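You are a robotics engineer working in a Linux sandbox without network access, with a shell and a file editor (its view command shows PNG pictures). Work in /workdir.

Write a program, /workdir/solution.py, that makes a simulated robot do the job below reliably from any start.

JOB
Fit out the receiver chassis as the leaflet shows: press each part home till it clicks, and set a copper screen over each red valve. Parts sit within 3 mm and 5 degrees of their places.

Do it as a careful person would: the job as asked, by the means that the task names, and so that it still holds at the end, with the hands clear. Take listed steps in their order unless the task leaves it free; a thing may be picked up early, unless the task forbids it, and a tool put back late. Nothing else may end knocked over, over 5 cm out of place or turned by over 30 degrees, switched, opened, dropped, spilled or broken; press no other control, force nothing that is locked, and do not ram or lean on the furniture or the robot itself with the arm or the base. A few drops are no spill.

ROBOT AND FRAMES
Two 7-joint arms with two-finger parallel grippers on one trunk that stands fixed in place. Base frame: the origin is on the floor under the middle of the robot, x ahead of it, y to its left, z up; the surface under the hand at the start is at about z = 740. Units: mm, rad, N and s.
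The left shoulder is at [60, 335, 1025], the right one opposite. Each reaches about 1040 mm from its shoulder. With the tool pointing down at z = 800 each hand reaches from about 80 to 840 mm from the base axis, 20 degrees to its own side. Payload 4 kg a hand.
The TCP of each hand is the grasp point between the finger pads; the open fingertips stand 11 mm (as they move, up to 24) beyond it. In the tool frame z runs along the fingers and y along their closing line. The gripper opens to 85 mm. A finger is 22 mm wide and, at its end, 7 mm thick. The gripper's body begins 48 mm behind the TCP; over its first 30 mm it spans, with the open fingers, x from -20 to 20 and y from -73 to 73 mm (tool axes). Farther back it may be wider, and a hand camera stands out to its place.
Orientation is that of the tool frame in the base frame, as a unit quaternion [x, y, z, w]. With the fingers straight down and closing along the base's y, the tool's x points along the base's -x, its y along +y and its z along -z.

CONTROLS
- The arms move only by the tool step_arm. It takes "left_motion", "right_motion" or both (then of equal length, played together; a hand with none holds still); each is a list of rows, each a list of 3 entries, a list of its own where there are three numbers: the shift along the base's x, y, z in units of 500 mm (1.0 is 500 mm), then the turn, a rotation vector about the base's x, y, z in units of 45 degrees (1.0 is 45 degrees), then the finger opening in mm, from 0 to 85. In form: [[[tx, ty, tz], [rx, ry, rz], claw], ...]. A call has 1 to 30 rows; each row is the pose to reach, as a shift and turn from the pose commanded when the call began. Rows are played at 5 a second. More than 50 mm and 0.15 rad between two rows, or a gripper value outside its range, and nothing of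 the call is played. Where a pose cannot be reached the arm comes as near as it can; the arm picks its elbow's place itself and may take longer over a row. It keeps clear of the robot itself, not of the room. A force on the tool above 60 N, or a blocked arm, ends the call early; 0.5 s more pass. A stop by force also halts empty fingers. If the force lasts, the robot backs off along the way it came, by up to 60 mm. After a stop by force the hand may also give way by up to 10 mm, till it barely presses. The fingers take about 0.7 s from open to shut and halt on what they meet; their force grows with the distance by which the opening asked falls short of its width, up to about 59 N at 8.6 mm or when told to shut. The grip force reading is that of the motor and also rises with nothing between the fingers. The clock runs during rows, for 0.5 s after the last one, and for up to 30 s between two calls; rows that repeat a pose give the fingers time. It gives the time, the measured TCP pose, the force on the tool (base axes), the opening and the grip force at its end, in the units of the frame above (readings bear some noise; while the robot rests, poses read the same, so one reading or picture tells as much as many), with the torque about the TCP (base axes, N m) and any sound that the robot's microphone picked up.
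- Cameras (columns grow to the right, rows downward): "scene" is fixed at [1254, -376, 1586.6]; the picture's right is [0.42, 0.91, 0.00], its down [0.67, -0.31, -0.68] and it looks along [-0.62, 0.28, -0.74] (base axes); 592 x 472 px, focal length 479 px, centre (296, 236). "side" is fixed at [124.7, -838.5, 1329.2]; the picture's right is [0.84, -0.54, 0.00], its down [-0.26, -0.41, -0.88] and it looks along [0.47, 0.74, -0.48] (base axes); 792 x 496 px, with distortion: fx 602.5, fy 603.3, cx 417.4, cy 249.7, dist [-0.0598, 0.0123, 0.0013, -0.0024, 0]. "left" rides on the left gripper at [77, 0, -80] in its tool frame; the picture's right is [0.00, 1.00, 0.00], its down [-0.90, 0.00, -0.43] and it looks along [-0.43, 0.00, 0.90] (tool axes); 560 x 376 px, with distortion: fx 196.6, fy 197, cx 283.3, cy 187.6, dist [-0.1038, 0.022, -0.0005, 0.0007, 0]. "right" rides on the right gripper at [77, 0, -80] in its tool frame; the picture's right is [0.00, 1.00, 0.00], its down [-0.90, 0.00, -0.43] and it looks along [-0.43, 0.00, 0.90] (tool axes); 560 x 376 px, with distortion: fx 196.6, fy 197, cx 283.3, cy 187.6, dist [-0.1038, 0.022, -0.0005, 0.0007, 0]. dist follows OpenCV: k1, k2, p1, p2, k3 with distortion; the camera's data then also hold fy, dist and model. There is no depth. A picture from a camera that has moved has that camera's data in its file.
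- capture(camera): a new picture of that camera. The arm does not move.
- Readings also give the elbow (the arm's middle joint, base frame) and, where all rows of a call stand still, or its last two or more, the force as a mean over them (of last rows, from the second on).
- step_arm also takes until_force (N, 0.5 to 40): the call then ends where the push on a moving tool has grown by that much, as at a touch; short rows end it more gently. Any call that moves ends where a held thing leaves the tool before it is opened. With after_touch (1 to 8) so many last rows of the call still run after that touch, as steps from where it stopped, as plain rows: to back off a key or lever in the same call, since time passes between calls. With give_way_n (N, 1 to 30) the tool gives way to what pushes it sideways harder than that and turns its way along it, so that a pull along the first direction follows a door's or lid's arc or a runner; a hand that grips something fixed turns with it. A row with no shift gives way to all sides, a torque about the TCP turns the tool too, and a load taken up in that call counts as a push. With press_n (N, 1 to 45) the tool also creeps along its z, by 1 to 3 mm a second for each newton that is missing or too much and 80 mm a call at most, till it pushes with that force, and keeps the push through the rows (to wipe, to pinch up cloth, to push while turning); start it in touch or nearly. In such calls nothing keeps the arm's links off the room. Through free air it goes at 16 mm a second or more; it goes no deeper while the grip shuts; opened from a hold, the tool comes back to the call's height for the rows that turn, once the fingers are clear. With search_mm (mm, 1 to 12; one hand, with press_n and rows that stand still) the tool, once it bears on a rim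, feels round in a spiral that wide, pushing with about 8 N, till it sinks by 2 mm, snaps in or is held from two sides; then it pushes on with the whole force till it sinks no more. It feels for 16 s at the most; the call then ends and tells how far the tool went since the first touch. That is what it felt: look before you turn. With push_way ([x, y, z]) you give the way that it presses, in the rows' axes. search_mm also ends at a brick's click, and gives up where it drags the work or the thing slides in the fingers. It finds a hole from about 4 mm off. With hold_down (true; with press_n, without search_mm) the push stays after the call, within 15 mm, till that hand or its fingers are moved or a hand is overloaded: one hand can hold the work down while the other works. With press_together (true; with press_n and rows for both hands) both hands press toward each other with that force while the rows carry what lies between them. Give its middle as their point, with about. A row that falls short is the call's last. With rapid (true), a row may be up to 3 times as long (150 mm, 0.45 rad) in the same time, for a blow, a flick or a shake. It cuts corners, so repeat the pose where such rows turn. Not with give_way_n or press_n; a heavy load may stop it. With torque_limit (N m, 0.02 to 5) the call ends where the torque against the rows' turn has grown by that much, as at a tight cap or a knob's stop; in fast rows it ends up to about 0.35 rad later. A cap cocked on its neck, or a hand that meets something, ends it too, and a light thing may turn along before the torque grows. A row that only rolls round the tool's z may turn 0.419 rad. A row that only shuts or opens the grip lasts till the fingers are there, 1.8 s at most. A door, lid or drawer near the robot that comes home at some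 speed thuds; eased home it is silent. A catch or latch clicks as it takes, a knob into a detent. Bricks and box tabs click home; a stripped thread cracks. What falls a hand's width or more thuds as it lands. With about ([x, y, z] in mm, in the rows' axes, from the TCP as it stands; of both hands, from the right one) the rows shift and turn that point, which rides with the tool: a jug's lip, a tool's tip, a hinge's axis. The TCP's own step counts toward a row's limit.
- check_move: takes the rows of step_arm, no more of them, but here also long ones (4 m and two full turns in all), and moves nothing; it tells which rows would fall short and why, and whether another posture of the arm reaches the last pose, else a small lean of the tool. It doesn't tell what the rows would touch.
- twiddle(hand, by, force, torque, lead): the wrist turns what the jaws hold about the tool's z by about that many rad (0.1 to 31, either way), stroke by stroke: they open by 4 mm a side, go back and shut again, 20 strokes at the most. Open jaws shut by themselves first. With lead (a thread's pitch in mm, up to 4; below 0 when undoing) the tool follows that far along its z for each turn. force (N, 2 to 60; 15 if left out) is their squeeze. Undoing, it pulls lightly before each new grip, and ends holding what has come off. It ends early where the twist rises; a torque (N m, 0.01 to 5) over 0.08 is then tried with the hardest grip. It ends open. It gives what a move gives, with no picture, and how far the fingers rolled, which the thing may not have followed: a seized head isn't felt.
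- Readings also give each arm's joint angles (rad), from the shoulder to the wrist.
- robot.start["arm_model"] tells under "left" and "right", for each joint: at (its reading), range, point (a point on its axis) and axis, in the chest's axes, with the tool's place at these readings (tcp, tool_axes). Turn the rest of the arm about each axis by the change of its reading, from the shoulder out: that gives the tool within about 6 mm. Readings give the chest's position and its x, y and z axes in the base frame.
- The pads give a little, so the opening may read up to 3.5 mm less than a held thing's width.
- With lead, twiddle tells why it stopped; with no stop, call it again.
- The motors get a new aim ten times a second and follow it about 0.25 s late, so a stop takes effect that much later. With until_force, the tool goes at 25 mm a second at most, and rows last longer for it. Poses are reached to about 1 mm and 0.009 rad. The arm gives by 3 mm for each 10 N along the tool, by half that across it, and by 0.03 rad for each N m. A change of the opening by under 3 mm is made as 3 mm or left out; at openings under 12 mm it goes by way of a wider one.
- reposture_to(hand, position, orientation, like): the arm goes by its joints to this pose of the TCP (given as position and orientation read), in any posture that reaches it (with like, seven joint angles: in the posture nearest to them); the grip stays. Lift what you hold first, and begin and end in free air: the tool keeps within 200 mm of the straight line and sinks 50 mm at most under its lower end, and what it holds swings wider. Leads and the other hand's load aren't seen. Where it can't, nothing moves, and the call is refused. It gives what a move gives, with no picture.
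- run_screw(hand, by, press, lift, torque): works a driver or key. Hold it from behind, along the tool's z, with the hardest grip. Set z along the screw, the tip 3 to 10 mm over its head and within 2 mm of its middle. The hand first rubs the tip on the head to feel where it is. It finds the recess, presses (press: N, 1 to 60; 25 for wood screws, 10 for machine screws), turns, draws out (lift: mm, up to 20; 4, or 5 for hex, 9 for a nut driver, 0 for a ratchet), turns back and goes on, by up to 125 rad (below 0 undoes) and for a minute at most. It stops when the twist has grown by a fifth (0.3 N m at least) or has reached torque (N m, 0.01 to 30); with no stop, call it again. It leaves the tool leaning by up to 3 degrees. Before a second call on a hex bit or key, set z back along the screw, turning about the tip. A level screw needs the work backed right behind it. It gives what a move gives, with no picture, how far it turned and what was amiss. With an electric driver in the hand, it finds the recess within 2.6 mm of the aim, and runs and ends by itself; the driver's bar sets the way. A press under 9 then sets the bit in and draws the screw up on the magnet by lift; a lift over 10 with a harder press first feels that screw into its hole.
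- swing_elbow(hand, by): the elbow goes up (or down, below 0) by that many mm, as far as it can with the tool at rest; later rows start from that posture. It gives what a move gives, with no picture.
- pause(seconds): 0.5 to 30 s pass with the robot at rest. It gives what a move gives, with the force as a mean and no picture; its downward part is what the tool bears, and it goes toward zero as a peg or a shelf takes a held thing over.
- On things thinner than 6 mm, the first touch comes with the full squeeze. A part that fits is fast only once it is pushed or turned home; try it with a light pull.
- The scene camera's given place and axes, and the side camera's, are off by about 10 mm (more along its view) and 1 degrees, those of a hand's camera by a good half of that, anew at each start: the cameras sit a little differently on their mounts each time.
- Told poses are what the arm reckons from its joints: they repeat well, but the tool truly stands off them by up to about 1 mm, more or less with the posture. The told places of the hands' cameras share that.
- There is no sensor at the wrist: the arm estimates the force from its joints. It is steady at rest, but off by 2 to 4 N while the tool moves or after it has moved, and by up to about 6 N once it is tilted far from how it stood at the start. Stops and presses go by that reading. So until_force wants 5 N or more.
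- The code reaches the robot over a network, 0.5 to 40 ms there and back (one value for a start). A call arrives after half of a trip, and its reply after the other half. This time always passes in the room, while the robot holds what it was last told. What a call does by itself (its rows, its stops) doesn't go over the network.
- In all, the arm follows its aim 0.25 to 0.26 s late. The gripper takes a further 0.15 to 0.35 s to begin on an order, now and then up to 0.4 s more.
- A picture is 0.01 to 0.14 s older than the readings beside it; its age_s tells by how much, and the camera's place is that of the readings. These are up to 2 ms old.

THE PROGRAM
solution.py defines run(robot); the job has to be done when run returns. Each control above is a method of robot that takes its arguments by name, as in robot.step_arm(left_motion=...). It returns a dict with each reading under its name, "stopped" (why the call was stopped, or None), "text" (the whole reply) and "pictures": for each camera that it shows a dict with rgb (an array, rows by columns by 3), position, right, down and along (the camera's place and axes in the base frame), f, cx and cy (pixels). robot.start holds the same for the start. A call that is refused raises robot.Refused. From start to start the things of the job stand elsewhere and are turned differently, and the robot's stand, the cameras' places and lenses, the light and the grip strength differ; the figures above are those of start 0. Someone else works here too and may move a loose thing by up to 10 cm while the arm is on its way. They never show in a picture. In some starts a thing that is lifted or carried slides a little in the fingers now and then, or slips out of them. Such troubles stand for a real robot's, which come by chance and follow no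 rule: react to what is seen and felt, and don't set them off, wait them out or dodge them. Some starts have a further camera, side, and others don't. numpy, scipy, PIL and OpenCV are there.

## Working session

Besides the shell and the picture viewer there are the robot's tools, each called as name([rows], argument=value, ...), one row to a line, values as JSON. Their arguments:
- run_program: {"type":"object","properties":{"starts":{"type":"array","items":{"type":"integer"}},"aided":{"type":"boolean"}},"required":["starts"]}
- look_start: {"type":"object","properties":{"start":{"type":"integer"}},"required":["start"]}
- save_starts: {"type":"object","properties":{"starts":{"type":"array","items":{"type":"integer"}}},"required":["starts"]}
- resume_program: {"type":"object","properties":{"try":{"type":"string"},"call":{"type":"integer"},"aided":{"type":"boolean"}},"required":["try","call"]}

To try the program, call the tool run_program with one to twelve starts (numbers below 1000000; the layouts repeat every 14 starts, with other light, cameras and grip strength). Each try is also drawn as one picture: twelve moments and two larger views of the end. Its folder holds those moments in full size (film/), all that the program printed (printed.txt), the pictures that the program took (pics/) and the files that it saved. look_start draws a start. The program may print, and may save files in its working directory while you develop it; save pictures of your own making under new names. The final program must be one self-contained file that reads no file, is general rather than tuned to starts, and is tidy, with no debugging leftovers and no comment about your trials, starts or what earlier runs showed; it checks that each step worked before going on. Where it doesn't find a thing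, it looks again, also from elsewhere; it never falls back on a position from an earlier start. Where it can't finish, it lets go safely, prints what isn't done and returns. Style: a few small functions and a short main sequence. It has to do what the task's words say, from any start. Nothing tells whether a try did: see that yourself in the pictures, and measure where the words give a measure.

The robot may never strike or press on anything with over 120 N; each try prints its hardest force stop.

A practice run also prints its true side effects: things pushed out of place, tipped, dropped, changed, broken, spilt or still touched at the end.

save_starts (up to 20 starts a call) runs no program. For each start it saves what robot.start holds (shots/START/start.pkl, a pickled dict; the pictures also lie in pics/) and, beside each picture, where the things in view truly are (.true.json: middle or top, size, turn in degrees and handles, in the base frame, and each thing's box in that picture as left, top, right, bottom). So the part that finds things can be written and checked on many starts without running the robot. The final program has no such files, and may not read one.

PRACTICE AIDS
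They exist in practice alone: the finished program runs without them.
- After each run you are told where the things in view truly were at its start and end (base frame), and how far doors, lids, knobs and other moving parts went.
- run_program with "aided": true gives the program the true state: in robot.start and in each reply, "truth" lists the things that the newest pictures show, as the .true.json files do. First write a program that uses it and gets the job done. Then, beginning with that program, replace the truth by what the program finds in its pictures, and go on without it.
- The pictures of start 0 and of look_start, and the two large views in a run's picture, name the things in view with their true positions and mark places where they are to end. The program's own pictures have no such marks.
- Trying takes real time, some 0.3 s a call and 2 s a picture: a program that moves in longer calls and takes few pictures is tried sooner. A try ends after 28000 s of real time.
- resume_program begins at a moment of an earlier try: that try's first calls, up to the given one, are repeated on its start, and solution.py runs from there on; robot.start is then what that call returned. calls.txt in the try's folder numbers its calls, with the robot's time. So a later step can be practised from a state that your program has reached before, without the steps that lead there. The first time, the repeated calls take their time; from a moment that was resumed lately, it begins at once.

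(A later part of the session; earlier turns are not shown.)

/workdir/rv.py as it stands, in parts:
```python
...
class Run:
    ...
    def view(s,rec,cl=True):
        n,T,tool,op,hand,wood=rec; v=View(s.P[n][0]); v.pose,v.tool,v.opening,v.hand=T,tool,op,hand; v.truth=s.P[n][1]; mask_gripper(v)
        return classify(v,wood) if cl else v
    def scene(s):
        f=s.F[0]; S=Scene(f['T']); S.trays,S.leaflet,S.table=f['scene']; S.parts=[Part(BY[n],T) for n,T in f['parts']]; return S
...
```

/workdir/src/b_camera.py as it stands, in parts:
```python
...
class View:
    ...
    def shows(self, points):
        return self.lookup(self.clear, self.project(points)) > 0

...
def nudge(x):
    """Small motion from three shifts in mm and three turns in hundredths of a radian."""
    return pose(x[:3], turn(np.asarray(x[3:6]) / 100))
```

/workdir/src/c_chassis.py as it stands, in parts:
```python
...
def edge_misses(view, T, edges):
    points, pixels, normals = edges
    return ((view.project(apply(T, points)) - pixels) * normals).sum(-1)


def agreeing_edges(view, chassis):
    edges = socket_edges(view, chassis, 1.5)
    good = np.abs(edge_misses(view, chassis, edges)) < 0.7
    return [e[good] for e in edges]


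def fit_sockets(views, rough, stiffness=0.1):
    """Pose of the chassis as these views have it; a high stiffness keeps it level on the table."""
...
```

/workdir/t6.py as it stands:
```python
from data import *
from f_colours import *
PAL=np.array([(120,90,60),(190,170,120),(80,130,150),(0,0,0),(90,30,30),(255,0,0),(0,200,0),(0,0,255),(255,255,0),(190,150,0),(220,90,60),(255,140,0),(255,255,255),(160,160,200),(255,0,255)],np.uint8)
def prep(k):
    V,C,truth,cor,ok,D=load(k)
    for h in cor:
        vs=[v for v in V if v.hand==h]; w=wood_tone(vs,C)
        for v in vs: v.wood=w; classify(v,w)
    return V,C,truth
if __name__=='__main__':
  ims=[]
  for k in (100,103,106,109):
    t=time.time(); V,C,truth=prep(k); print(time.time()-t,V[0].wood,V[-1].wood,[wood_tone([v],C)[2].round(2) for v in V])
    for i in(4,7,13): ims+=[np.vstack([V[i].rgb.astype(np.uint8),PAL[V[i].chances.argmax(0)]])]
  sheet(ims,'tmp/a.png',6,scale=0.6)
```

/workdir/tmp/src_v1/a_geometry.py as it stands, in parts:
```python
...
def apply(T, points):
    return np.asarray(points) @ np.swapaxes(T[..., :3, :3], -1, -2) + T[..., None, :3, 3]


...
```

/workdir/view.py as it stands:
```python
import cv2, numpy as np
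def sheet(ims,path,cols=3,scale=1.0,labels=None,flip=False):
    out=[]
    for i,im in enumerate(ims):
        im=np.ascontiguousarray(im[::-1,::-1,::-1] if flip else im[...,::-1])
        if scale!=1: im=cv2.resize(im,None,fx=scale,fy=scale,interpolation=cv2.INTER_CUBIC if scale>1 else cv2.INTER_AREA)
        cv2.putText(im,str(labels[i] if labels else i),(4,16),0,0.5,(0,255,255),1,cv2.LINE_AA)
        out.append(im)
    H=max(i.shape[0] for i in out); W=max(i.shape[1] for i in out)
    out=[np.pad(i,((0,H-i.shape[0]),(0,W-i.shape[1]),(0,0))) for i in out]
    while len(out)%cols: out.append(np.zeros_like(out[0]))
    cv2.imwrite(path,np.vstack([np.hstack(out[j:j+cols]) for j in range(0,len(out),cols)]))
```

```bash
cd /workdir && cat src/j_*.py src/k_*.py src/x_dev.py solution.py rv.py lg.py t24.py t8.py
```

```text
from i_plan import *

# ------------------------------------------------------------------- looking

CALIBRATION_LOOKS = [(-70, 55, 200), (0, -5, 195), (90, -75, 200)]
SURVEYS = [[(90, 250), (60, 490), (-150, 470), (-170, 230)],
           [(170, 90), (200, 370), (-30, 580), (-30, 350), (-190, 350), (-170, 80), (0, 80)]]


class Mishap(Exception):
    """A step did not work."""


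def use(arms, scene, hand):
    """The arm of this hand, with the other one out of its way."""
    for other in arms.values():
        if other.hand != hand and not park(other, scene.uncharted()):
            raise Mishap(f'the {other.hand} arm cannot get out of the way')
    scene.busy_hand = hand
    return arms[hand]


def working_hands(arms):
    return [hand for hand, arm in arms.items() if arm.wood is not None]


def survey(arm, scene, spots, sides):
    """Pictures of the table from high above."""
    views = [go_look(arm, point(scene.chassis, [x, y * side, -30]), 250, scene.uncharted(arm.hand)) for side in sides for x, y in spots]
    return [view for view in views if view]


def find_chassis(robot, arms):
    """The scene with the chassis placed by its sockets, and the picture that showed them."""
    views = [View(picture) for picture in robot.start['pictures'].values()]
    for attempt in range(5):
        scene = Scene(spot_chassis(views))
        arm = use(arms, scene, min(arms, key=lambda hand: norm(shoulder(hand) - scene.chassis[:3, 3])))
        view = go_look(arm, scene.chassis[:3, 3], 230 + 40 * (attempt % 2), scene.uncharted(arm.hand))
        if view:
            views, rough = views + [view], spot_chassis([view])
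            guesses = [around(T, 42, 3, np.arange(-9, 10, 1.5)) for T in (rough, rough @ pose(2 * CHASSIS_MIDDLE, HALF_TURN))]
            scene.chassis, score = max((match_sockets(view, each) for each in guesses), key=lambda match: match[1])
            note('chassis', scene.chassis[:3, 3], score)  # dev
            if score > 8:
                return scene, view
    raise Mishap('the chassis was not found')


def explore(robot, arms):
    """Calibrates the hand cameras on the chassis and finds what is on the table."""
    scene, view = find_chassis(robot, arms)
    hands = [view.hand] + [hand for hand in arms if hand != view.hand and norm(shoulder(hand) - scene.chassis[:3, 3]) < 900]
    views = [view]
    for attempt in range(2):
        for hand in hands:
            arm, side = use(arms, scene, hand), SIDE[hand]
            for y, yaw, distance in CALIBRATION_LOOKS:
                spot = point(scene.chassis, [-20, y * side, 0])
                views += filter(None, [go_look(arm, spot, distance + 30 * attempt, scene.uncharted(hand), np.radians(yaw) * side)])
            views += survey(arm, scene, SURVEYS[attempt], [side] if len(hands) > 1 else [-side, side])
        corrections, scene.chassis, sound = calibrate(views, scene.chassis)
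        if sound:
            break
    else:
        raise Mishap('the cameras could not be calibrated on the chassis')
    for hand, correction in corrections.items():
        own = [mask_gripper(view) for view in views if view.hand == hand]
        arms[hand].correction, arms[hand].wood = correction, wood_tone(own, scene.chassis)
        for view in own:
            classify(view, arms[hand].wood)
    scene.chart(views)
    scene.take_stock(views)
    keep('scene', None, scene.chassis, views, scene=(scene.trays, scene.leaflet, scene.table), parts=[(p.kind.name, p.pose) for p in scene.parts], cor=corrections)  # dev
    note('explored', scene.chassis[:3, 3], np.degrees(heading(scene.chassis[:3, 0])), list(scene.trays), scene.leaflet is not None, 'missing', [k.name for k in scene.missing()], np.array([p.fit * 10 for p in scene.parts]))  # dev
    return scene


def see(arm):
    return classify(arm.look(), arm.wood)


def look_near(arms, scene, spot):
    """Takes stock of what lies around a spot, from three sides."""
    arm = use(arms, scene, min(working_hands(arms), key=lambda hand: norm(shoulder(hand) - spot) - 150 * (hand == scene.busy_hand)))
    spot, outward = np.r_[spot[:2], scene.support(spot[None]) + 15], heading(spot - shoulder(arm.hand))
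    views = [go_look(arm, spot + 55 * level(outward + angle), 240, scene.uncharted(arm.hand)) for angle in (-1.2, np.pi, 1.2)]
    views = [classify(view, arm.wood) for view in views if view]
    known = list(scene.parts)  # dev
    if views:
        scene.take_stock(views)
    for part in scene.parts:  # dev
        if part not in known or norm(part.middle - spot) < 30:  # dev
            keep('again', part.kind, part.pose, views)  # dev
            note('  near:', part.kind.name, part.middle, part.pose[:3, 2] * 10, part.fit, truth_of(part.kind, part.pose))  # dev
    note('  looked', len(views), 'missing', [k.name for k in scene.missing()])  # dev


def look_everywhere(arms, scene, kind):
    """Surveys the whole table again, from new places first, until no part of this kind is missing."""
    hands = working_hands(arms)
    for spots in SURVEYS[::-1]:
        for hand in sorted(hands, key=lambda hand: hand != scene.busy_hand):
            if kind in scene.missing():
                arm = use(arms, scene, hand)
                views = survey(arm, scene, spots, [SIDE[hand]] if len(hands) > 1 else [-1, 1])
                scene.take_stock([classify(view, arm.wood) for view in views])
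                note('everywhere; missing', [k.name for k in scene.missing()])  # dev


def look_closely(scene, part, T, views):
    """The pose of a part, expected at T, as close views show it."""
    kind, views = part.kind, scene.best_views(views, part.corners, [part])
    found = scene.settle(kind, T, views, part)
    matching, seen = agreement(kind, T, views)
    keep('close', kind, found, views, nominal=T)  # dev
    note('  close', point(found, kind.middle) - part.middle, np.degrees(angle_between(found[:3, 2], T[:3, 2])), 'q', quality(kind, found, views), matching / seen, truth_of(kind, found))  # dev
    if quality(kind, found, views) > POOR_FIT:
        return found if kind.square else pose(found[:3, 3], axes(found[:3, 2], T[:3, 0]))
    if matching < 0.4 * seen:
        raise Mishap('the part is not where it was')
    return T


def held_grasp(arm, kind, grasp):
    """The grasp as the hand's camera shows it."""
    view = see(arm)

    def prior(T):
        return apply(inv(view.tool) @ T, [[0, 0, 0], 2 * kind.middle, [kind.radius, 0, 0]])[:, 1] * 4
    T = refine(kind, view.tool @ inv(grasp), [view], prior)
    keep('held', kind, T, [view], nominal=view.tool @ inv(grasp))  # dev
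    D = inv(view.tool @ inv(grasp)) @ T  # dev
    note('  held', D[:3, 3], 'tilt', np.degrees(D[:2, 2]), 'q', quality(kind, view.tool @ inv(grasp), [view]), quality(kind, T, [view]), truth_of(kind, view.tool @ inv(grasp), True))  # dev
    return grasp


def check_seat(arm, scene, part):
    """Measures how a fitted part stands; False if it is not seen at its place."""
    seat, kind = scene.seat(part.place), part.kind
    views = scene.best_views([see(arm)], part.corners, [part])
    part.pose = refine(kind, part.pose, views, lambda T: (T[:3, 3] - seat[:3, 3]) * [8, 8, 4], (5, 3, 2, 1.5))
    part.fit = quality(kind, part.pose, views)
    keep('seat', kind, part.pose, views, seat=seat)  # dev
    note('  seat', point(inv(seat), part.pose[:3, 3]), 'tilt', np.degrees(part.pose[:2, 2]), 'q', part.fit, truth_of(kind, seat))  # dev
    return part.fit > 0.3
from j_look import *
from contextlib import suppress

# ------------------------------------------------------------------ handling


def hover(arm, scene, part, tool, lift, balls):
    """Brings the hand above a tool pose."""
    joints, cost = postures(arm.hand, tool[None], lift)
    choices = easiest([raised(tool, lift)], joints, cost + 0.4 * np.abs(joints - arm.joints).max(-1))
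    if not travel(arm, choices, balls, scene.obstacles(part, arm.hand)):
        raise Mishap('the hand did not get there')


def rise(arm, height):
    """Straight up, slowly at first."""
    return arm.move(raised(arm.aim, 14), step=4) and arm.move(raised(arm.aim, height - 14), step=15)


def bear(arm, tool, push):
    """Bears down with about this force and with none sideways; gives the height that is left above the tool pose."""
    arm.move(pose(arm.pose[:3, 3] - arm.give(push * UP), tool[:3, :3]), step=3, rest=1)
    note('    bear', push, 'CLICK' if arm.clicked else '', arm.pose[:3, 3] - tool[:3, 3], arm.force)  # dev
    return arm.pose[2, 3] - tool[2, 3]


def holding(arm, move):
    return arm.loaded and move.width - 3 < arm.width < move.width + 2.5


def grip(arm, scene, move):
    """Goes to the part, looks at it closely, takes it and lifts it."""
    part, opening = move.part, move.width + 2 * FINGER_GAP
    lift = hover_height(part.kind, move.start, scene.obstacles(part))
    arm.move(claw=opening)
    hover(arm, scene, None, move.start @ move.grasp, lift, gripper_balls(opening))
    views = [see(arm)]
    if not arm.move(backed(move.start @ move.grasp), step=10, until_force=12):
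        raise Mishap('something is in the way')
    part.pose = look_closely(scene, part, move.start, views + [see(arm)])
    tool = part.pose @ move.grasp
    planned, now = clearance(np.array([move.start @ move.grasp, tool]), gripper_balls(opening), scene.obstacles(part))
    if now < min(planned - 2.5, 0):
        raise Mishap('no room for the fingers')
    arm.move(backed(tool))
    if not arm.move(tool, step=4, until_force=7) and norm(arm.pose[:3, 3] - tool[:3, 3]) > 2.5:
        note('  blocked', arm.pose[:3, 3] - tool[:3, 3], arm.force)  # dev
        arm.move(backed(tool), step=10)
        raise Mishap('the fingers met something')
    arm.move(claw=max(move.width - 13, 0), rest=4)
    note('  width', arm.width, arm.pose[:3, 3] - tool[:3, 3], arm.force)  # dev
    if not holding(arm, move):
        arm.move(claw=max(opening, arm.width + 4), rest=4)
        raise Mishap('the fingers did not close on the part')
    rise(arm, lift)


def carry(arm, scene, move, goal):
    """Takes the held part to above the goal, turned as suits the arm best; gives the goal so turned."""
    part, kind = move.part, move.part.kind
    prisms = scene.obstacles(part, arm.hand)
    lift, frames = hover_height(kind, goal, prisms), rolls(kind, goal)
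    cost = way_costs(arm.hand, kind, goal, move.grasp[None], move.width, prisms)[0]
    cost += 0.3 * np.abs(postures(arm.hand, frames @ move.grasp, lift)[0] - arm.joints).max(-1).min(-1)
    if not holding(arm, move) or cost.min() == np.inf:
        raise Mishap('the part cannot be carried on')
    load = np.c_[apply(inv(move.grasp), np.linspace(0.1, 0.9, 5)[:, None] * kind.length * UP), np.full(5, kind.radius)]
    hover(arm, scene, part, frames[cost.argmin()] @ move.grasp, lift, np.r_[gripper_balls(move.width), load])
    if not holding(arm, move):
        raise Mishap('the part slipped')
    return frames[cost.argmin()]


def release(arm, scene, part):
    arm.move(claw=min(max(arm.width + 2 * FINGER_GAP, arm.claw), 85) if arm.loaded else None, rest=4)
    rise(arm, hover_height(part.kind, part.pose, scene.obstacles(part)))


def lay_down(arm, scene, move, goal):
    """Carries the held part to a resting pose, lowers it until it rests there, and lets go."""
    goal = carry(arm, scene, move, goal)
    tool = goal @ move.grasp
    if arm.move(raised(tool, 15), step=10, until_force=8):
        arm.move(raised(tool, -4), step=2, until_force=5)
    note('  laid', arm.pose[:3, 3] - tool[:3, 3], arm.force)  # dev
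    bear(arm, tool, 0)
    move.part.pose = goal
    release(arm, scene, move.part)


def press(arm, tool, pushes):
    """Bears down harder and harder till the part clicks or yields too far; then eases off."""
    for push in pushes:
        if arm.clicked or bear(arm, tool, push) < -3.5:
            break
    bear(arm, tool, 0)
    bear(arm, tool, 0)


def insert(arm, tool, place):
    """Lowers the held part into or over its socket and presses it home; False if it does not go in."""
    entry, arm.clicked = place.rim - place.seat, False
    if arm.move(raised(tool, (RED.length if place.kind is SCREEN else entry) + 10), step=10, until_force=8):
        arm.move(raised(tool, -3), step=3, until_force=6)
    note('  down', 'CLICK' if arm.clicked else '', arm.pose[:3, 3] - tool[:3, 3], arm.force)  # dev
    if not arm.loaded or arm.pose[2, 3] - tool[2, 3] > entry + 20:
        return False
    bear(arm, tool, 10)
    inside = bear(arm, tool, 12) < entry - 3 or arm.clicked
    if not inside:
        bear(arm, tool, 0)
        inside = not arm.move(rest=4, press_n=12, search_mm=6, push_way=[0, 0, -1]) and 'it sank' in arm.stopped
        note('  search', 'CLICK' if arm.clicked else '', arm.pose[:3, 3] - tool[:3, 3], arm.force, arm.stopped[:160] if arm.stopped else None)  # dev
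    press(arm, tool, range(18, 49, 6) if inside and place.kind is not SCREEN else [])
    return inside or arm.clicked


def press_top(arm, scene, part):
    """Presses on a part that stands in its socket, with the closed fingertips."""
    slants = np.radians([0, 15, -15, 30, -30])
    grasps = pose(part.kind.length * UP, turn_y(np.pi - slants)) @ pose(np.outer(np.sign(slants), [-9, 0, 0]) - fingertip(0) * UP)
    prisms = scene.obstacles(part, arm.hand)
    cost = way_costs(arm.hand, part.kind, part.pose, grasps, -2 * FINGER_GAP, prisms) + 5 * np.abs(slants)[:, None]
    tools = rolls(part.kind, part.pose) @ grasps[:, None]
    tool = tools[np.unravel_index((cost + angle_between(tools[..., :3, 1], arm.pose[:3, 1]) / 3).argmin(), cost.shape)]
    arm.move(claw=0, rest=3)
    hover(arm, scene, None, tool, 45, gripper_balls(0))
    if arm.move(raised(tool, 14), step=10, until_force=8):
        arm.move(raised(tool, -5), step=2, until_force=6)
    note('  top', 'CLICK' if arm.clicked else '', arm.pose[:3, 3] - tool[:3, 3], arm.force)  # dev
    press(arm, tool, range(12, 55, 7))
    rise(arm, 60)


def install(arm, scene, move, place):
    """Carries the held part to its place and seats it there."""
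    part = move.part
    goal = carry(arm, scene, move, move.goal)
    above = arm.aim
    if not insert(arm, goal @ held_grasp(arm, part.kind, move.grasp), place):
        rise(arm, above[2, 3] - arm.aim[2, 3])
        raise Mishap('the part did not go in')
    part.pose = goal
    release(arm, scene, part)
    if not arm.clicked and part.kind is not SCREEN:
        press_top(arm, scene, part)
        if not arm.clicked:
            raise Mishap('the part did not click')
    part.place = place
    check_seat(arm, scene, part)


def let_go(arm, scene, move):
    """Frees the hand after a mishap; what it still holds is set down first."""
    part = move.part
    for goal in (resting_poses([arm.hand], scene, part, arm.pose[:3, 3]) + [move.start]) if holding(arm, move) else []:
        with suppress(Mishap):
            return lay_down(arm, scene, move, goal)
    if arm.claw < move.width:
        part.pose = arm.pose @ inv(move.grasp)
    if arm.loaded:
        arm.move(raised(arm.pose, TABLE - arm.pose[2, 3]), step=5, until_force=6)
        arm.move(claw=min(arm.width + 2 * FINGER_GAP, 85), rest=4)
    rise(arm, max(TABLE + 130 - arm.pose[2, 3], 15))


def perform(arms, scene, move, place):
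    """Carries out one move, which ends in the place if one is given; then finds the part again unless it is seated."""
    arm, part = use(arms, scene, move.hand), move.part
    try:
        grip(arm, scene, move)
        if place:
            return install(arm, scene, move, place)
        lay_down(arm, scene, move, move.goal)
        scene.detours += 1
    except Mishap as mishap:
        note('  MISHAP', mishap)  # dev
        scene.setbacks += 1
        let_go(arm, scene, move)
        scene.parts.remove(part)
    look_near(arms, scene, part.middle)


def fill(arms, scene, place):
    """Gets a part of the right kind into a place."""
    goal, scene.setbacks, scene.detours = scene.seat(place), 0, 0
    while scene.setbacks < 7 and not any(part.place is place for part in scene.parts):
        if not any(part.kind is place.kind for part in scene.loose()):
            look_everywhere(arms, scene, place.kind)
        parts = [part for part in scene.loose() if part.kind is place.kind]
        move = next_move(working_hands(arms), scene, parts, goal) if parts else None
        if move:
            note(move.part.kind.name, move.hand, 'fit' if move.goal is goal else 'detour', move.part.middle, 'axis', move.start[:3, 2] * 10, 'angle', np.degrees(np.arccos(-move.grasp[2, 2])) * np.sign(move.grasp[2, 0] + 1e-6), move.grasp[:3, 3], move.cost)  # dev
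            perform(arms, scene, move, place if move.goal is goal else None)
        else:
            note('NO MOVE', place.kind.name, [part.middle for part in parts])  # dev
            scene.setbacks += 3
            for part in parts:
                look_near(arms, scene, part.middle)


def run(robot, only=None):
    arms = {hand: Arm(robot, hand) for hand in SIDE}
    scene = explore(robot, arms)
    for place in PLACES:
        if only is None or PLACES.index(place) in only:  # dev
            fill(arms, scene, place)
    print('fitted', [PLACES.index(part.place) for part in scene.parts if part.place])
    for arm in arms.values():
        park(arm, scene.uncharted())
    note('done')  # dev
import time,pickle,numpy as np
np.set_printoptions(suppress=True,precision=1,linewidth=200)
ST={'t':0,'n':0,'truth':None,'on':False}
NAMES={'smoothing capacitor':'capacitor','square filter can':'square can'}
def note(*a):
    if not ST['on']: return
    with open('log.txt','a') as f: print(f"{ST['t']:.0f}#{ST['n']}",*[f'{x:.2f}' if isinstance(x,(float,np.floating)) else x for x in a],file=f)
def keep(tag,kind,T,views,**k):
    if not ST['on']: return
    with open('fits.pkl','ab') as f: pickle.dump(dict(tag=tag,t=ST['t'],kind=kind and kind.name,T=T,views=[(v.number,v.pose,v.tool,v.opening,v.hand,getattr(v,'wood',None)) for v in views],**k),f)
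def truth_of(kind,T,local=False):
    ts=[t for t in ST['truth'] or [] if NAMES.get(t['name'],t['name'])==kind.name]
    if not ts: return ''
    m=T[:3,:3]@kind.middle+T[:3,3]; t=min(ts,key=lambda t:np.linalg.norm(t['centre']-m)); d=np.array(t['centre'])-m
    return f"| true {d@T[:3,:3] if local else d} tilt {t['tilt']}"
class Rec:
    def __init__(s,robot): s.r=robot; s.start=robot.start; s.Refused=robot.Refused; ST['on']=True; s.k=0; s.last=robot.start
    def __getattr__(s,n):
        def f(**k):
            ST['n']+=1
            try: r=getattr(s.r,n)(**k)
            except s.Refused as e: note('REFUSED',n,str(e)[:200],s.joints(k),np.array(k.get('like',[0])).round(2).tolist()); raise
            if n=='capture':
                p=r['pictures'][k['camera']]; p['number']=s.k; s.k+=1; ST['truth']=r.get('truth')
                with open('pics.pkl','ab') as f: pickle.dump((p,r.get('truth')),f)
            else:
                before=s.joints(k); ST['t']=r['time_s']; s.last=r
                if r['stopped'] and not ('search_mm' in k or 'until_force' in k and 'left the tool' not in r['stopped'] and 'limit' not in r['stopped'] and 'blocked' not in r['stopped']): note('STOP',n,r['stopped'][:110],before,s.joints(k),np.array(k.get('like',[0])).round(2).tolist())
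            if r.get('heard') and r['heard']!='snap': note('HEARD',r['heard'])
            if 'short' in r['text'] : note('SHORT',[l for l in r['text'].split('\n') if 'short' in l][0][:200])
            return r
        return f
    def joints(s,k): return s.last[k.get('hand','left' if 'left_motion' in k else 'right')+'_joint angles']
import os
os.environ['OMP_NUM_THREADS']=os.environ['OPENBLAS_NUM_THREADS']='1'
import sys; sys.path.insert(0,'/workdir/src')
import k_act, x_dev, traceback, cv2
cv2.setNumThreads(1)
def run(robot):
    k=int(os.getcwd().split('start')[1])
    try: k_act.run(x_dev.Rec(robot),[[0,1,3,4],[5,7,11,13],[3,4,9,16],[2,8,10,15]][k%4])
    except Exception: x_dev.note(traceback.format_exc()); print('crashed')
import sys; sys.path.insert(0,'/workdir/src')
from k_act import *
import pickle,glob
from view import sheet
np.set_printoptions(suppress=True,precision=1,linewidth=200)
BY={k.name:k for k in KINDS}
def stream(p):
    out=[]
    with open(p,'rb') as f:
        while True:
            try: out.append(pickle.load(f))
            except Exception: return out
class Run:
    def __init__(s,name):
        s.dir=glob.glob(f'/workdir/runs/{name}')[0]; s.F=stream(s.dir+'/fits.pkl'); s.P=stream(s.dir+'/pics.pkl')
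    def view(s,rec,cl=True):
        n,T,tool,op,hand,wood=rec; v=View(s.P[n][0]); v.pose,v.tool,v.opening,v.hand=T,tool,op,hand; v.truth=s.P[n][1]; mask_gripper(v)
        return classify(v,wood) if cl else v
    def scene(s):
        f=s.F[0]; S=Scene(f['T']); S.trays,S.leaflet,S.table=f['scene']; S.parts=[Part(BY[n],T) for n,T in f['parts']]; return S
def draw(v,kind,T,size=200,others=(),mm=None):
    c=point(T,kind.middle); u=v.project(c); w=min(int((mm or kind.length*1.3+30)*197/norm(v.eye-c)),375)|1; s=size/w
    im=cv2.resize(cv2.getRectSubPix(np.float32(v.rgb*(1+0.5*(v.clear[...,None]==0)*np.float32([1,0,1]))),(w,w),tuple(map(float,u))),(size,size),interpolation=cv2.INTER_CUBIC)
    im=(np.clip(im/255,0,1)**.8*255).astype(np.uint8)
    for P,col in [(o,(255,80,80)) for o in others]+[(T,(0,255,255))]:
        for p in outline(kind,P,v)[1]:
            q=((p-u)*s+(size-1)/2).round().astype(int)
            if 0<=q.min() and q.max()<size: im[q[1],q[0]]=col
    return im
if __name__=='__main__':
    R=Run(sys.argv[1]); tags=sys.argv[2].split(','); t0,t1=(map(float,sys.argv[3:5]) if len(sys.argv)>3 else (0,1e9)); ims=[];lab=[]
    for f in R.F:
        if f['tag'] in tags and t0<=f['t']<=t1:
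            for r in f['views']:
                ims.append(draw(R.view(r,False),BY[f['kind']],f['T'],others=[f['nominal']] if 'nominal' in f else [f['seat']] if 'seat' in f else [])); lab.append(f"{f['t']:.0f} {f['tag']}")
    sheet(ims,'tmp/a.png',min(8,len(ims)),labels=lab)
import sys,re,glob
# compact log: bear lines folded
for d in sorted(glob.glob('runs/'+sys.argv[1])):
    t0,t1=(map(float,sys.argv[2:4]) if len(sys.argv)>3 else (0,1e9))
    print('==',d); acc=[]
    for l in open(d+'/log.txt'):
        l=l.rstrip(); m=re.match(r'(\d+)#',l)
        if m and not t0<=int(m[1])<=t1: continue
        m=re.match(r'\d+#\d+\s+bear (\d+) (CLICK)? \[(.*?)\] \[(.*?)\]',l)
        if m:
            p=m[3].split(); f=m[4].split(); acc.append((m[1],m[2],p,f)); continue
        if acc:
            ps=[a for a in acc if a[0]!='0']
            if ps: print('     ',' '.join(f"{float(a[3][2]):.0f}N:{a[2][2]}{'!' if a[1] else ''}" for a in ps),'xy',*acc[-1][2][:2])
            acc=[]
        l=re.sub(r'\s+',' ',l).replace('[ ','[').replace(' ]',']').replace('; the commanded pose is now the measured one','').replace('stopped in row 5','')
        print(l[:int(sys.argv[4]) if len(sys.argv)>4 else 190])
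from rv import *
for name in sys.argv[1:]:
    R=Run(name); S=R.scene(); print(name,S.chassis[:3,3],np.degrees(heading(S.chassis[:3,0])))
    for h,c in R.F[0]['cor'].items(): print('  cor',h,c[:3,3],np.degrees(Rotation.from_matrix(c[:3,:3]).as_rotvec()))
    done=set()
    for f in R.F:
        if name=='011_start115' and f['t']>200: break
        for r in f['views']:
            if r[0] in done: continue
            done.add(r[0]); v=R.view(r,False)
            if v.shows(apply(S.chassis,WALL_FOOT)).mean()<0.4: continue
            T=fit_sockets([v],S.chassis); n=len(agreeing_edges(v,T)[0])
            if n<170: continue
            E=S.chassis@inv(T)   # told -> true correction in the world
            tool=E@v.tool; D=inv(v.pose)@E@v.pose
            print(f"  {f['t']:4.0f} {f['tag']:6s}{v.hand:6s}{n:4d} eye",v.eye.round(0),'toolz',v.tool[:3,2]*10,'chassis off',(T[:3,3]-S.chassis[:3,3]),'cam err',D[:3,3],np.degrees(Rotation.from_matrix(D[:3,:3]).as_rotvec()).round(2).tolist(),'tcp',tool[:3,3]-v.tool[:3,3])
from t7 import *
from h_scene import *
ORDER=[RED,RED,GREEN,BLUE,CAPACITOR,CAPACITOR,GOLD,SCREEN,SCREEN,CAN,CAN,CLEAR,CLEAR,LARGE_KNOB,SMALL_KNOB,SMALL_KNOB,LAMP,FUSE]
def one(k):
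    V,C,truth=prep(k); t0=time.time(); S=Scene(C); S.chart(V); t1=time.time(); msg=''; R=[]
    for kind in ORDER:
        p=S.find(kind,V)
        if p is None: msg+=f' [no {kind.name}]'; continue
        S.parts.append(p)
        ts=[t for t in truth if NAMES.get(t['name'],t['name'])==kind.name]; e=np.zeros(3); dt=0
        if ts:
            t=min(ts,key=lambda t:norm(t['centre']-p.middle)); e=p.middle-t['centre']; tilt=np.degrees(np.arccos(p.pose[2,2])); dt=abs(tilt-t['tilt'])
            if kind in(SCREEN,CAPACITOR): dt=min(dt,abs(180-tilt-t['tilt']))
            if norm(e)>3.5 or dt>6: msg+=f' [{kind.name} {norm(e):.0f}mm {dt:.0f}deg q{p.fit:.2f}]'
        R.append((kind.name,p.pose,e,dt,p.fit,draw(S.best_views(V,p.corners,[p])[-1],kind,p.pose)))
    M=mosaic(V,C,744,res=2.); 
    def px(P): L=apply(inv(C),P); return np.c_[(700-L[:,1])/2,(420-L[:,0])/2].round().astype(np.int32)
    cv2.polylines(M,[px(np.c_[S.table[:,0],np.full(len(S.table),740)])],True,(0,255,0))
    for side,T in S.trays.items():
        cv2.polylines(M,[px(apply(T,np.array([[1,1,0],[1,-1,0],[-1,-1,0],[-1,1,0]])*[150,110,0]))],True,(255,0,0))
        for x,y,r in TRAY_RINGS[side]: cv2.circle(M,tuple(map(int,px(apply(T,[[x,y,0]]))[0])),r//2,(255,0,0))
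    if S.leaflet is not None: cv2.polylines(M,[px(apply(S.leaflet,[[0,210,0],[0,-210,0]]))],True,(255,0,255))
    print(k,f'{t1-t0:.0f}s {time.time()-t1:.0f}s',msg,flush=True)
    return k,R,M,(S.chassis,S.trays,S.leaflet,S.table)
if __name__=='__main__':
    from multiprocessing import Pool; import collections
    ks=[int(a) for a in sys.argv[1:]] or KS
    with Pool(2) as P: A=P.map(one,ks,1)
    pickle.dump(A,open('tmp/fits.pkl','wb'))
    sheet([a[2] for a in A[:12]],'tmp/b.png',3,labels=ks)
    E=collections.defaultdict(list)
    for a in A:
        for r in a[1]: E[r[0]].append(r)
    out=[]
    for n,l in E.items():
        e=np.array([[norm(r[2]),r[2][2],r[2]@r[1][:3,2],r[3],r[4]] for r in l]); print(f'{n:14s}',len(l),'err,z,axial,tilt,q',np.median(e,0),'minq',e[:,4].min().round(2))
        l.sort(key=lambda r:r[4]); out+=[r[5] for r in (l*9)[:6]+(l*2)[-2:]]
    sheet(out,'tmp/a.png',16,labels=['']*200)
```

```bash
cd /workdir && export OMP_NUM_THREADS=1 OPENBLAS_NUM_THREADS=1 && ls runs && cat > t25.py <<'E'
from rv import *
def allviews(R,tmax=1e9):
    done={};
    for f in R.F:
        if f['t']>tmax: break
        for r in f['views']:
            if r[0] not in done: v=R.view(r,False); v.t=f['t']; v.tag=f['tag']; done[r[0]]=v
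    return list(done.values())
def sight(V,C,least=100):
    out=[]
    for v in V:
        if v.shows(apply(C,WALL_FOOT)).mean()>0.4:
            T=fit_sockets([v],C); e=agreeing_edges(v,T)
            if len(e[0])>least: out.append((v,e))
    return out
def cal(S,C,w=0.05,free=False,verbose=True):
    hands=sorted({v.hand for v,e in S})
    def unpack(x): return dict(zip(hands,map(nudge,x[6:].reshape(-1,6)))), C@nudge(x[:6])
    def misses(x):
        c,P=unpack(x)
        for v,e in S: v.pose=v.told@c[v.hand]
        return np.concatenate([edge_misses(v,P,e) for v,e in S]+[x*w,x[2:5]*(0.1 if free else 1000)])
    r=least_squares(misses,np.zeros(6+6*len(hands)),loss='soft_l1',xtol=1e-12,ftol=1e-12); x=r.x; m=misses(x)
    c,P=unpack(x)
    print(' chassis',P[:3,3],np.degrees(Rotation.from_matrix(P[:3,:3]).as_rotvec()).round(2).tolist(),'rms',np.sqrt(np.mean(m[:-len(x)-3]**2)).round(3),len(S))
    for h in c: print('   cor',h,c[h][:3,3],np.degrees(Rotation.from_matrix(c[h][:3,:3]).as_rotvec()).round(2).tolist())
    if verbose: print('   per view rms',[f"{v.hand[0]}{np.sqrt(np.mean(edge_misses(v,P,e)**2)):.2f}" for v,e in S])
    return c,P
if __name__=='__main__':
  for name in sys.argv[1:]:
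    R=Run(name); C=R.scene().chassis; print(name,C[:3,3])
    for h,c in R.F[0]['cor'].items(): print('  cor',h,c[:3,3],np.degrees(Rotation.from_matrix(c[:3,:3]).as_rotvec()).round(2).tolist())
    V=allviews(R,200 if '115' in name else 1e9); S=sight(V,C); S0=[(v,e) for v,e in S if v.tag=='scene']
    print('explore only'); cal(S0,C); cal(S0,C,free=True)
    print('all'); S=[(v,e) for v,e in S if len(e[0])>150]; cal(S,C); cal(S,C,free=True)
E
python t25.py 011_start112 011_start115
```

```text
003_start0
004_start0
005_start0
006_start0
006_start14
006_start28
006_start42
007_start0
007_start14
007_start28
007_start42
007_start56
007_start70
007_start84
007_start98
008_start100
008_start101
008_start102
008_start103
008_start104
008_start105
008_start106
008_start107
008_start108
008_start109
008_start110
008_start111
009_start0
009_start1
009_start105
010_start0
010_start14
010_start28
010_start42
011_start112
011_start113
011_start114
011_start115
011_start112 [641.8 -50.4 784. ]
  cor left [-5.   2.1  1.8] [0.3, 0.04, 0.76]
  cor right [ 2.3 -0.7 -3.7] [-0.16, -0.39, -0.08]
explore only
 chassis [641.8 -50.4 784. ] [-0.0, 0.0, -0.01] rms 0.477 9
   cor left [-5.   2.3  1.9] [0.34, 0.03, 0.77]
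   cor right [ 2.3 -0.7 -3.7] [-0.16, -0.38, -0.08]
   per view rms ['r0.26', 'r0.39', 'r0.37', 'r0.70', 'r0.35', 'l0.35', 'l0.65', 'l0.69', 'l0.40']
 chassis [642.  -50.3 841.8] [-0.03, 0.12, -0.01] rms 0.455 9
   cor left [ -5.2   2.  -56. ] [0.28, 0.05, 0.77]
   cor right [  2.4  -1.1 -61.6] [-0.23, -0.41, -0.08]
   per view rms ['r0.29', 'r0.38', 'r0.39', 'r0.74', 'r0.33', 'l0.35', 'l0.57', 'l0.57', 'l0.39']
all
 chassis [642. -50. 784.] [0.0, 0.0, -0.16] rms 0.714 20
   cor left [-5.6  0.7  1.7] [0.06, -0.02, 0.89]
   cor right [ 1.2 -0.5 -4.1] [-0.09, -0.19, -0.1]
   per view rms ['r0.46', 'r0.75', 'r0.44', 'r0.86', 'r0.41', 'l0.67', 'l1.17', 'l0.37', 'l0.38', 'l0.51', 'l0.43', 'l1.01', 'l1.11', 'r0.43', 'r0.37', 'r0.61', 'r0.59', 'r1.13', 'r0.85', 'r1.02']
 chassis [641.9 -50.1 785. ] [0.08, 0.1, -0.09] rms 0.67 20
   cor left [-5.5  0.8  0.6] [0.04, -0.0, 0.89]
   cor right [ 1.3 -0.3 -5.1] [-0.07, -0.2, -0.12]
   per view rms ['r0.40', 'r0.75', 'r0.45', 'r0.84', 'r0.41', 'l0.57', 'l1.09', 'l0.32', 'l0.47', 'l0.49', 'l0.43', 'l1.01', 'l0.98', 'r0.43', 'r0.38', 'r0.62', 'r0.66', 'r0.85', 'r0.87', 'r0.85']
011_start115 [691.9  -0.4 784. ]
  cor left [ 0.9 -6.1  0.6] [0.22, -0.17, 0.98]
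  cor right [-5.2 -1.5 -3.9] [-0.37, -0.13, -0.11]
explore only
 chassis [691.9  -0.4 784. ] [-0.0, -0.0, -0.02] rms 0.301 9
   cor left [ 0.8 -6.2  0.6] [0.2, -0.17, 0.98]
   cor right [-5.2 -1.5 -3.9] [-0.37, -0.13, -0.11]
   per view rms ['l0.28', 'l0.25', 'l0.30', 'l0.29', 'l0.26', 'r0.37', 'r0.33', 'r0.30', 'r0.29']
 chassis [691.9  -0.3 782.7] [-0.1, 0.02, -0.02] rms 0.295 9
   cor left [ 0.8 -6.   2. ] [0.24, -0.16, 0.98]
   cor right [-5.4 -1.5 -2.6] [-0.37, -0.09, -0.11]
   per view rms ['l0.28', 'l0.26', 'l0.29', 'l0.29', 'l0.24', 'r0.36', 'r0.35', 'r0.28', 'r0.28']
all
 chassis [691.9  -0.3 784. ] [-0.0, 0.0, -0.05] rms 0.305 12
   cor left [ 0.7 -6.5  0.4] [0.12, -0.15, 1.01]
   cor right [-5.3 -1.5 -3.9] [-0.37, -0.13, -0.09]
   per view rms ['l0.32', 'l0.25', 'l0.36', 'l0.28', 'l0.25', 'r0.35', 'r0.34', 'r0.31', 'r0.28', 'l0.32', 'l0.29', 'l0.26']
 chassis [691.9  -0.3 784.5] [-0.1, 0.07, -0.03] rms 0.297 12
   cor left [ 0.7 -6.2 -0. ] [0.19, -0.15, 0.99]
   cor right [-5.4 -1.5 -4.5] [-0.38, -0.1, -0.1]
   per view rms ['l0.31', 'l0.25', 'l0.31', 'l0.30', 'l0.24', 'r0.35', 'r0.35', 'r0.29', 'r0.27', 'l0.32', 'l0.27', 'l0.25']
```

```bash
cd /workdir && cat src/x_collect.py | head -60; cat t7.py | head -40; ls runs/011_start112 runs/011_start112/pics | head -30; head -c 1500 runs/011_start112/calls.txt; cat runs/011_start112/pics/010*.json 2>/dev/null | head -c 1500
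```

```text
from e_motion import *
import pickle,time
np.set_printoptions(suppress=True,precision=2,linewidth=200)
BASE=np.eye(4)
def uncharted(chassis):
    return [prism(BASE,600,0,842,(2000,2000)), prism(chassis,290,0,150,(150,280),slope=1.2)]
def find_chassis(arm,rough):
    view=go_look(arm,rough[:3,3],230,uncharted(rough))
    if view is None: return None
    rough=spot_chassis([view])
    flips=[rough,rough@pose(2*CHASSIS_MIDDLE,HALF_TURN)]
    found=[match_sockets(view,around(T,42,3,np.arange(-9,10,1.5))) for T in flips]
    print('chassis',rough[:3,3],[(g[:3,3],s) for g,s in found])
    return max(found,key=lambda f:f[1])[0],view
class Rec:
    def __init__(s,robot): s.r=robot; s.start=robot.start; s.Refused=robot.Refused; s.log=[]; s.last=dict(robot.start)
    def __getattr__(s,n):
        def f(**k):
            try: r=getattr(s.r,n)(**k)
            except s.Refused as e: print('REFUSED',n,e); raise
            if n=='capture': s.log.append(dict(hand=k['camera'],pic=r['pictures'][k['camera']],truth=r.get('truth'),st={a:b for a,b in s.last.items() if a not in('truth','pictures')},tag=s.tag))
            else: s.last=r
            if r['stopped']: print('STOP',r['stopped'])
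            return r
        return f
def run(robot):
    robot=Rec(robot); robot.tag='cal'
    arms=[Arm(robot,h) for h in SIDE]
    chassis=spot_chassis([View(p) for p in robot.start['pictures'].values()])
    arms.sort(key=lambda a:norm(shoulder(a.hand)-chassis[:3,3]))
    park(arms[1],uncharted(chassis))
    cal={}
    for arm in arms:
        if norm(shoulder(arm.hand)-chassis[:3,3])>900: continue
        robot.tag='cal'
        views=[]
        if arm is arms[0]:
            chassis,v=find_chassis(arm,chassis); views=[v]
        s=SIDE[arm.hand]
        for y,yaw,d in((-70,55,200),(0,-5,195),(90,-75,200)):
            v=go_look(arm,point(chassis,[-20,y*s,0]),d,uncharted(chassis),np.radians(yaw)*s)
            if v is not None: views.append(v)
        S=[]
        for v in views:
            G,sc=match_sockets(v,around(chassis,20,2,[-2,-1,0,1,2])); F,e=fit_sockets(v,G); S.append((v,e)); print('  ',round(sc,1),len(e[0]),end='')
        arm.correction,chassis,res=calibrate(S,chassis)
        cal[arm.hand]=(arm.correction,chassis)
        print('\n',arm.hand,arm.correction[:3,3],Rotation.from_matrix(arm.correction[:3,:3]).as_rotvec()*100,chassis[:3,3],np.degrees(heading(chassis[:3,0])).round(2),round(res,2),robot.last['time_s'])
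        robot.tag='survey'
        both=all(norm(shoulder(a.hand)-chassis[:3,3])<900 for a in arms)
        for side in ([s] if both else [-s,s]):
            for x,y in((90,250),(60,490),(-150,470),(-170,230)):
                v=go_look(arm,point(chassis,[x,y*side,-30]),250,uncharted(chassis))
                if v is None: print('no view',x,y*side)
        park(arm,uncharted(chassis))
    print('time',robot.last['time_s'])
    pickle.dump(dict(log=robot.log,cal=cal),open('log.pkl','wb'))
from t6 import *
from g_parts import *
NAMES={'smoothing capacitor':'capacitor','square filter can':'square can'}
BY={k.name:k for k in KINDS}
def best_views(V,c,n=4):
    vs=[v for v in V if v.shows(c+CUBE*18).mean()>.7]
    return sorted(vs,key=lambda v:norm(v.eye-c))[:n]
def rest(kind):
    def f(T):
        l=kind.lowest(T); return [max(740-l,l-748,0)]
    return f
def draw(v,kind,T,size=130,mm=120):
    c=point(T,kind.middle); u=v.project(c); w=int(min(mm,kind.length*1.5+15)*197/norm(v.eye-c))|1; s=size/w
    im=cv2.resize(cv2.getRectSubPix(v.rgb,(w,w),tuple(map(float,u))),(size,size),interpolation=cv2.INTER_CUBIC).clip(0,255).astype(np.uint8)
    for p in outline(kind,T,v)[1]:
        q=((p-u)*s+(size-1)/2).round().astype(int)
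        if 0<=q.min() and q.max()<size: im[q[1],q[0]]=(0,255,255)
    return im
if __name__=='__main__':
  import collections; E=collections.defaultdict(list); F={}; ims=collections.defaultdict(list)
  for k in KS:
    V,C,truth=prep(k); t0=time.time(); F[k]=[]
    for t in truth:
        kind=BY[NAMES.get(t['name'],t['name'])]; c=np.array(t['centre']); vs=best_views(V,c)
        if not vs: print('unseen',k,t); continue
        T0=search(kind,vs,c+RANDOM.normal(size=3)*[5,5,0],(740,748)); T=refine(kind,T0,vs,rest(kind))
        m,s=agreement(kind,T,vs); e=point(T,kind.middle)-c; tilt=np.degrees(np.arccos(T[2,2]))
        E[kind.name].append([norm(point(T0,kind.middle)-c),norm(e),*e,abs(tilt-t['tilt']),m/s,e@T[:3,2]]); F[k].append((kind.name,T,norm(e),abs(tilt-t['tilt'])))
        ims[kind.name].append((norm(e),draw(vs[0],kind,T)))
  pickle.dump(F,open('tmp/fits.pkl','wb'))
  for n,e in E.items(): e=np.array(e); print(f'{n:14s} med',np.median(e,0),'max',e[:,[0,1,5]].max(0),'minpur',e[:,6].min().round(2))
  out=[]
  for n,l in ims.items(): l.sort(key=lambda a:-a[0]); out+=[a[1] for a in l[:3]+l[-5:]]
  sheet(out,'tmp/a.png',8,labels=['']*200,scale=1.3)
runs/011_start112:
calls.txt
film
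film.png
fits.pkl
log.txt
pics
pics.pkl
printed.txt
solution.py

runs/011_start112/pics:
000_left.json
000_left.png
000_right.json
000_right.png
000_scene.json
000_scene.png
000_side.json
000_side.png
006_right.json
006_right.png
011_right.json
011_right.png
014_right.json
014_right.png
019_right.json
019_right.png
021_right.json
021_right.png
1 5.7 s reposture_to
2 9.4 s reposture_to
3 13.3 s reposture_to
4 13.3 s capture
5 22.1 s reposture_to
6 27.2 s reposture_to
7 27.2 s capture
8 29.2 s reposture_to
9 31.1 s reposture_to
10 31.1 s capture
11 32.1 s reposture_to
12 39.6 s reposture_to
13 40.5 s reposture_to
14 40.5 s capture
15 42.7 s reposture_to
16 42.7 s capture
17 45.1 s reposture_to
18 45.1 s capture
19 48.4 s reposture_to
20 48.5 s capture
21 50.3 s reposture_to
22 50.3 s capture
23 53.7 s reposture_to
24 56.0 s reposture_to
25 58.4 s reposture_to
26 60.7 s reposture_to
27 63.0 s reposture_to
28 63.1 s capture
29 65.2 s reposture_to
30 67.7 s reposture_to
31 67.7 s capture
32 71.3 s reposture_to
33 74.8 s reposture_to
34 74.8 s capture
35 77.0 s reposture_to
36 77.0 s capture
37 79.0 s reposture_to
38 79.0 s capture
39 81.5 s reposture_to
40 81.5 s capture
41 83.7 s reposture_to
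42 83.7 s capture
43 114.8 s step_arm
44 115.8 s reposture_to
45 118.5 s reposture_to
46 121.2 s reposture_to
47 122.9 s reposture_to
48 122.9 s capture
49 125.1 s step_arm
50 125.1 s capture
51 126.0 s step_arm
52 128.9 s step_arm
53 131.1 s step_arm
54 132.5 s step_arm
55 133.8 s step_arm
56 134.8 s reposture_to
57 138.8 s reposture_to
58 139.8 s reposture_to
59 139.8 s capture
60 142.1 s step_arm
61 143.9 s step_arm
62 145.0 s step_arm
63 146.2 s step_arm
64 147.5 s step_arm
65 148.6 s step_arm
66 149.7 s step_arm
67 150.8 s step_arm
68 151.9 s step_arm
69 154.2 s step_arm
70 155.1 s step_arm
71 157.1 s step_arm
72 158.4 s step
```

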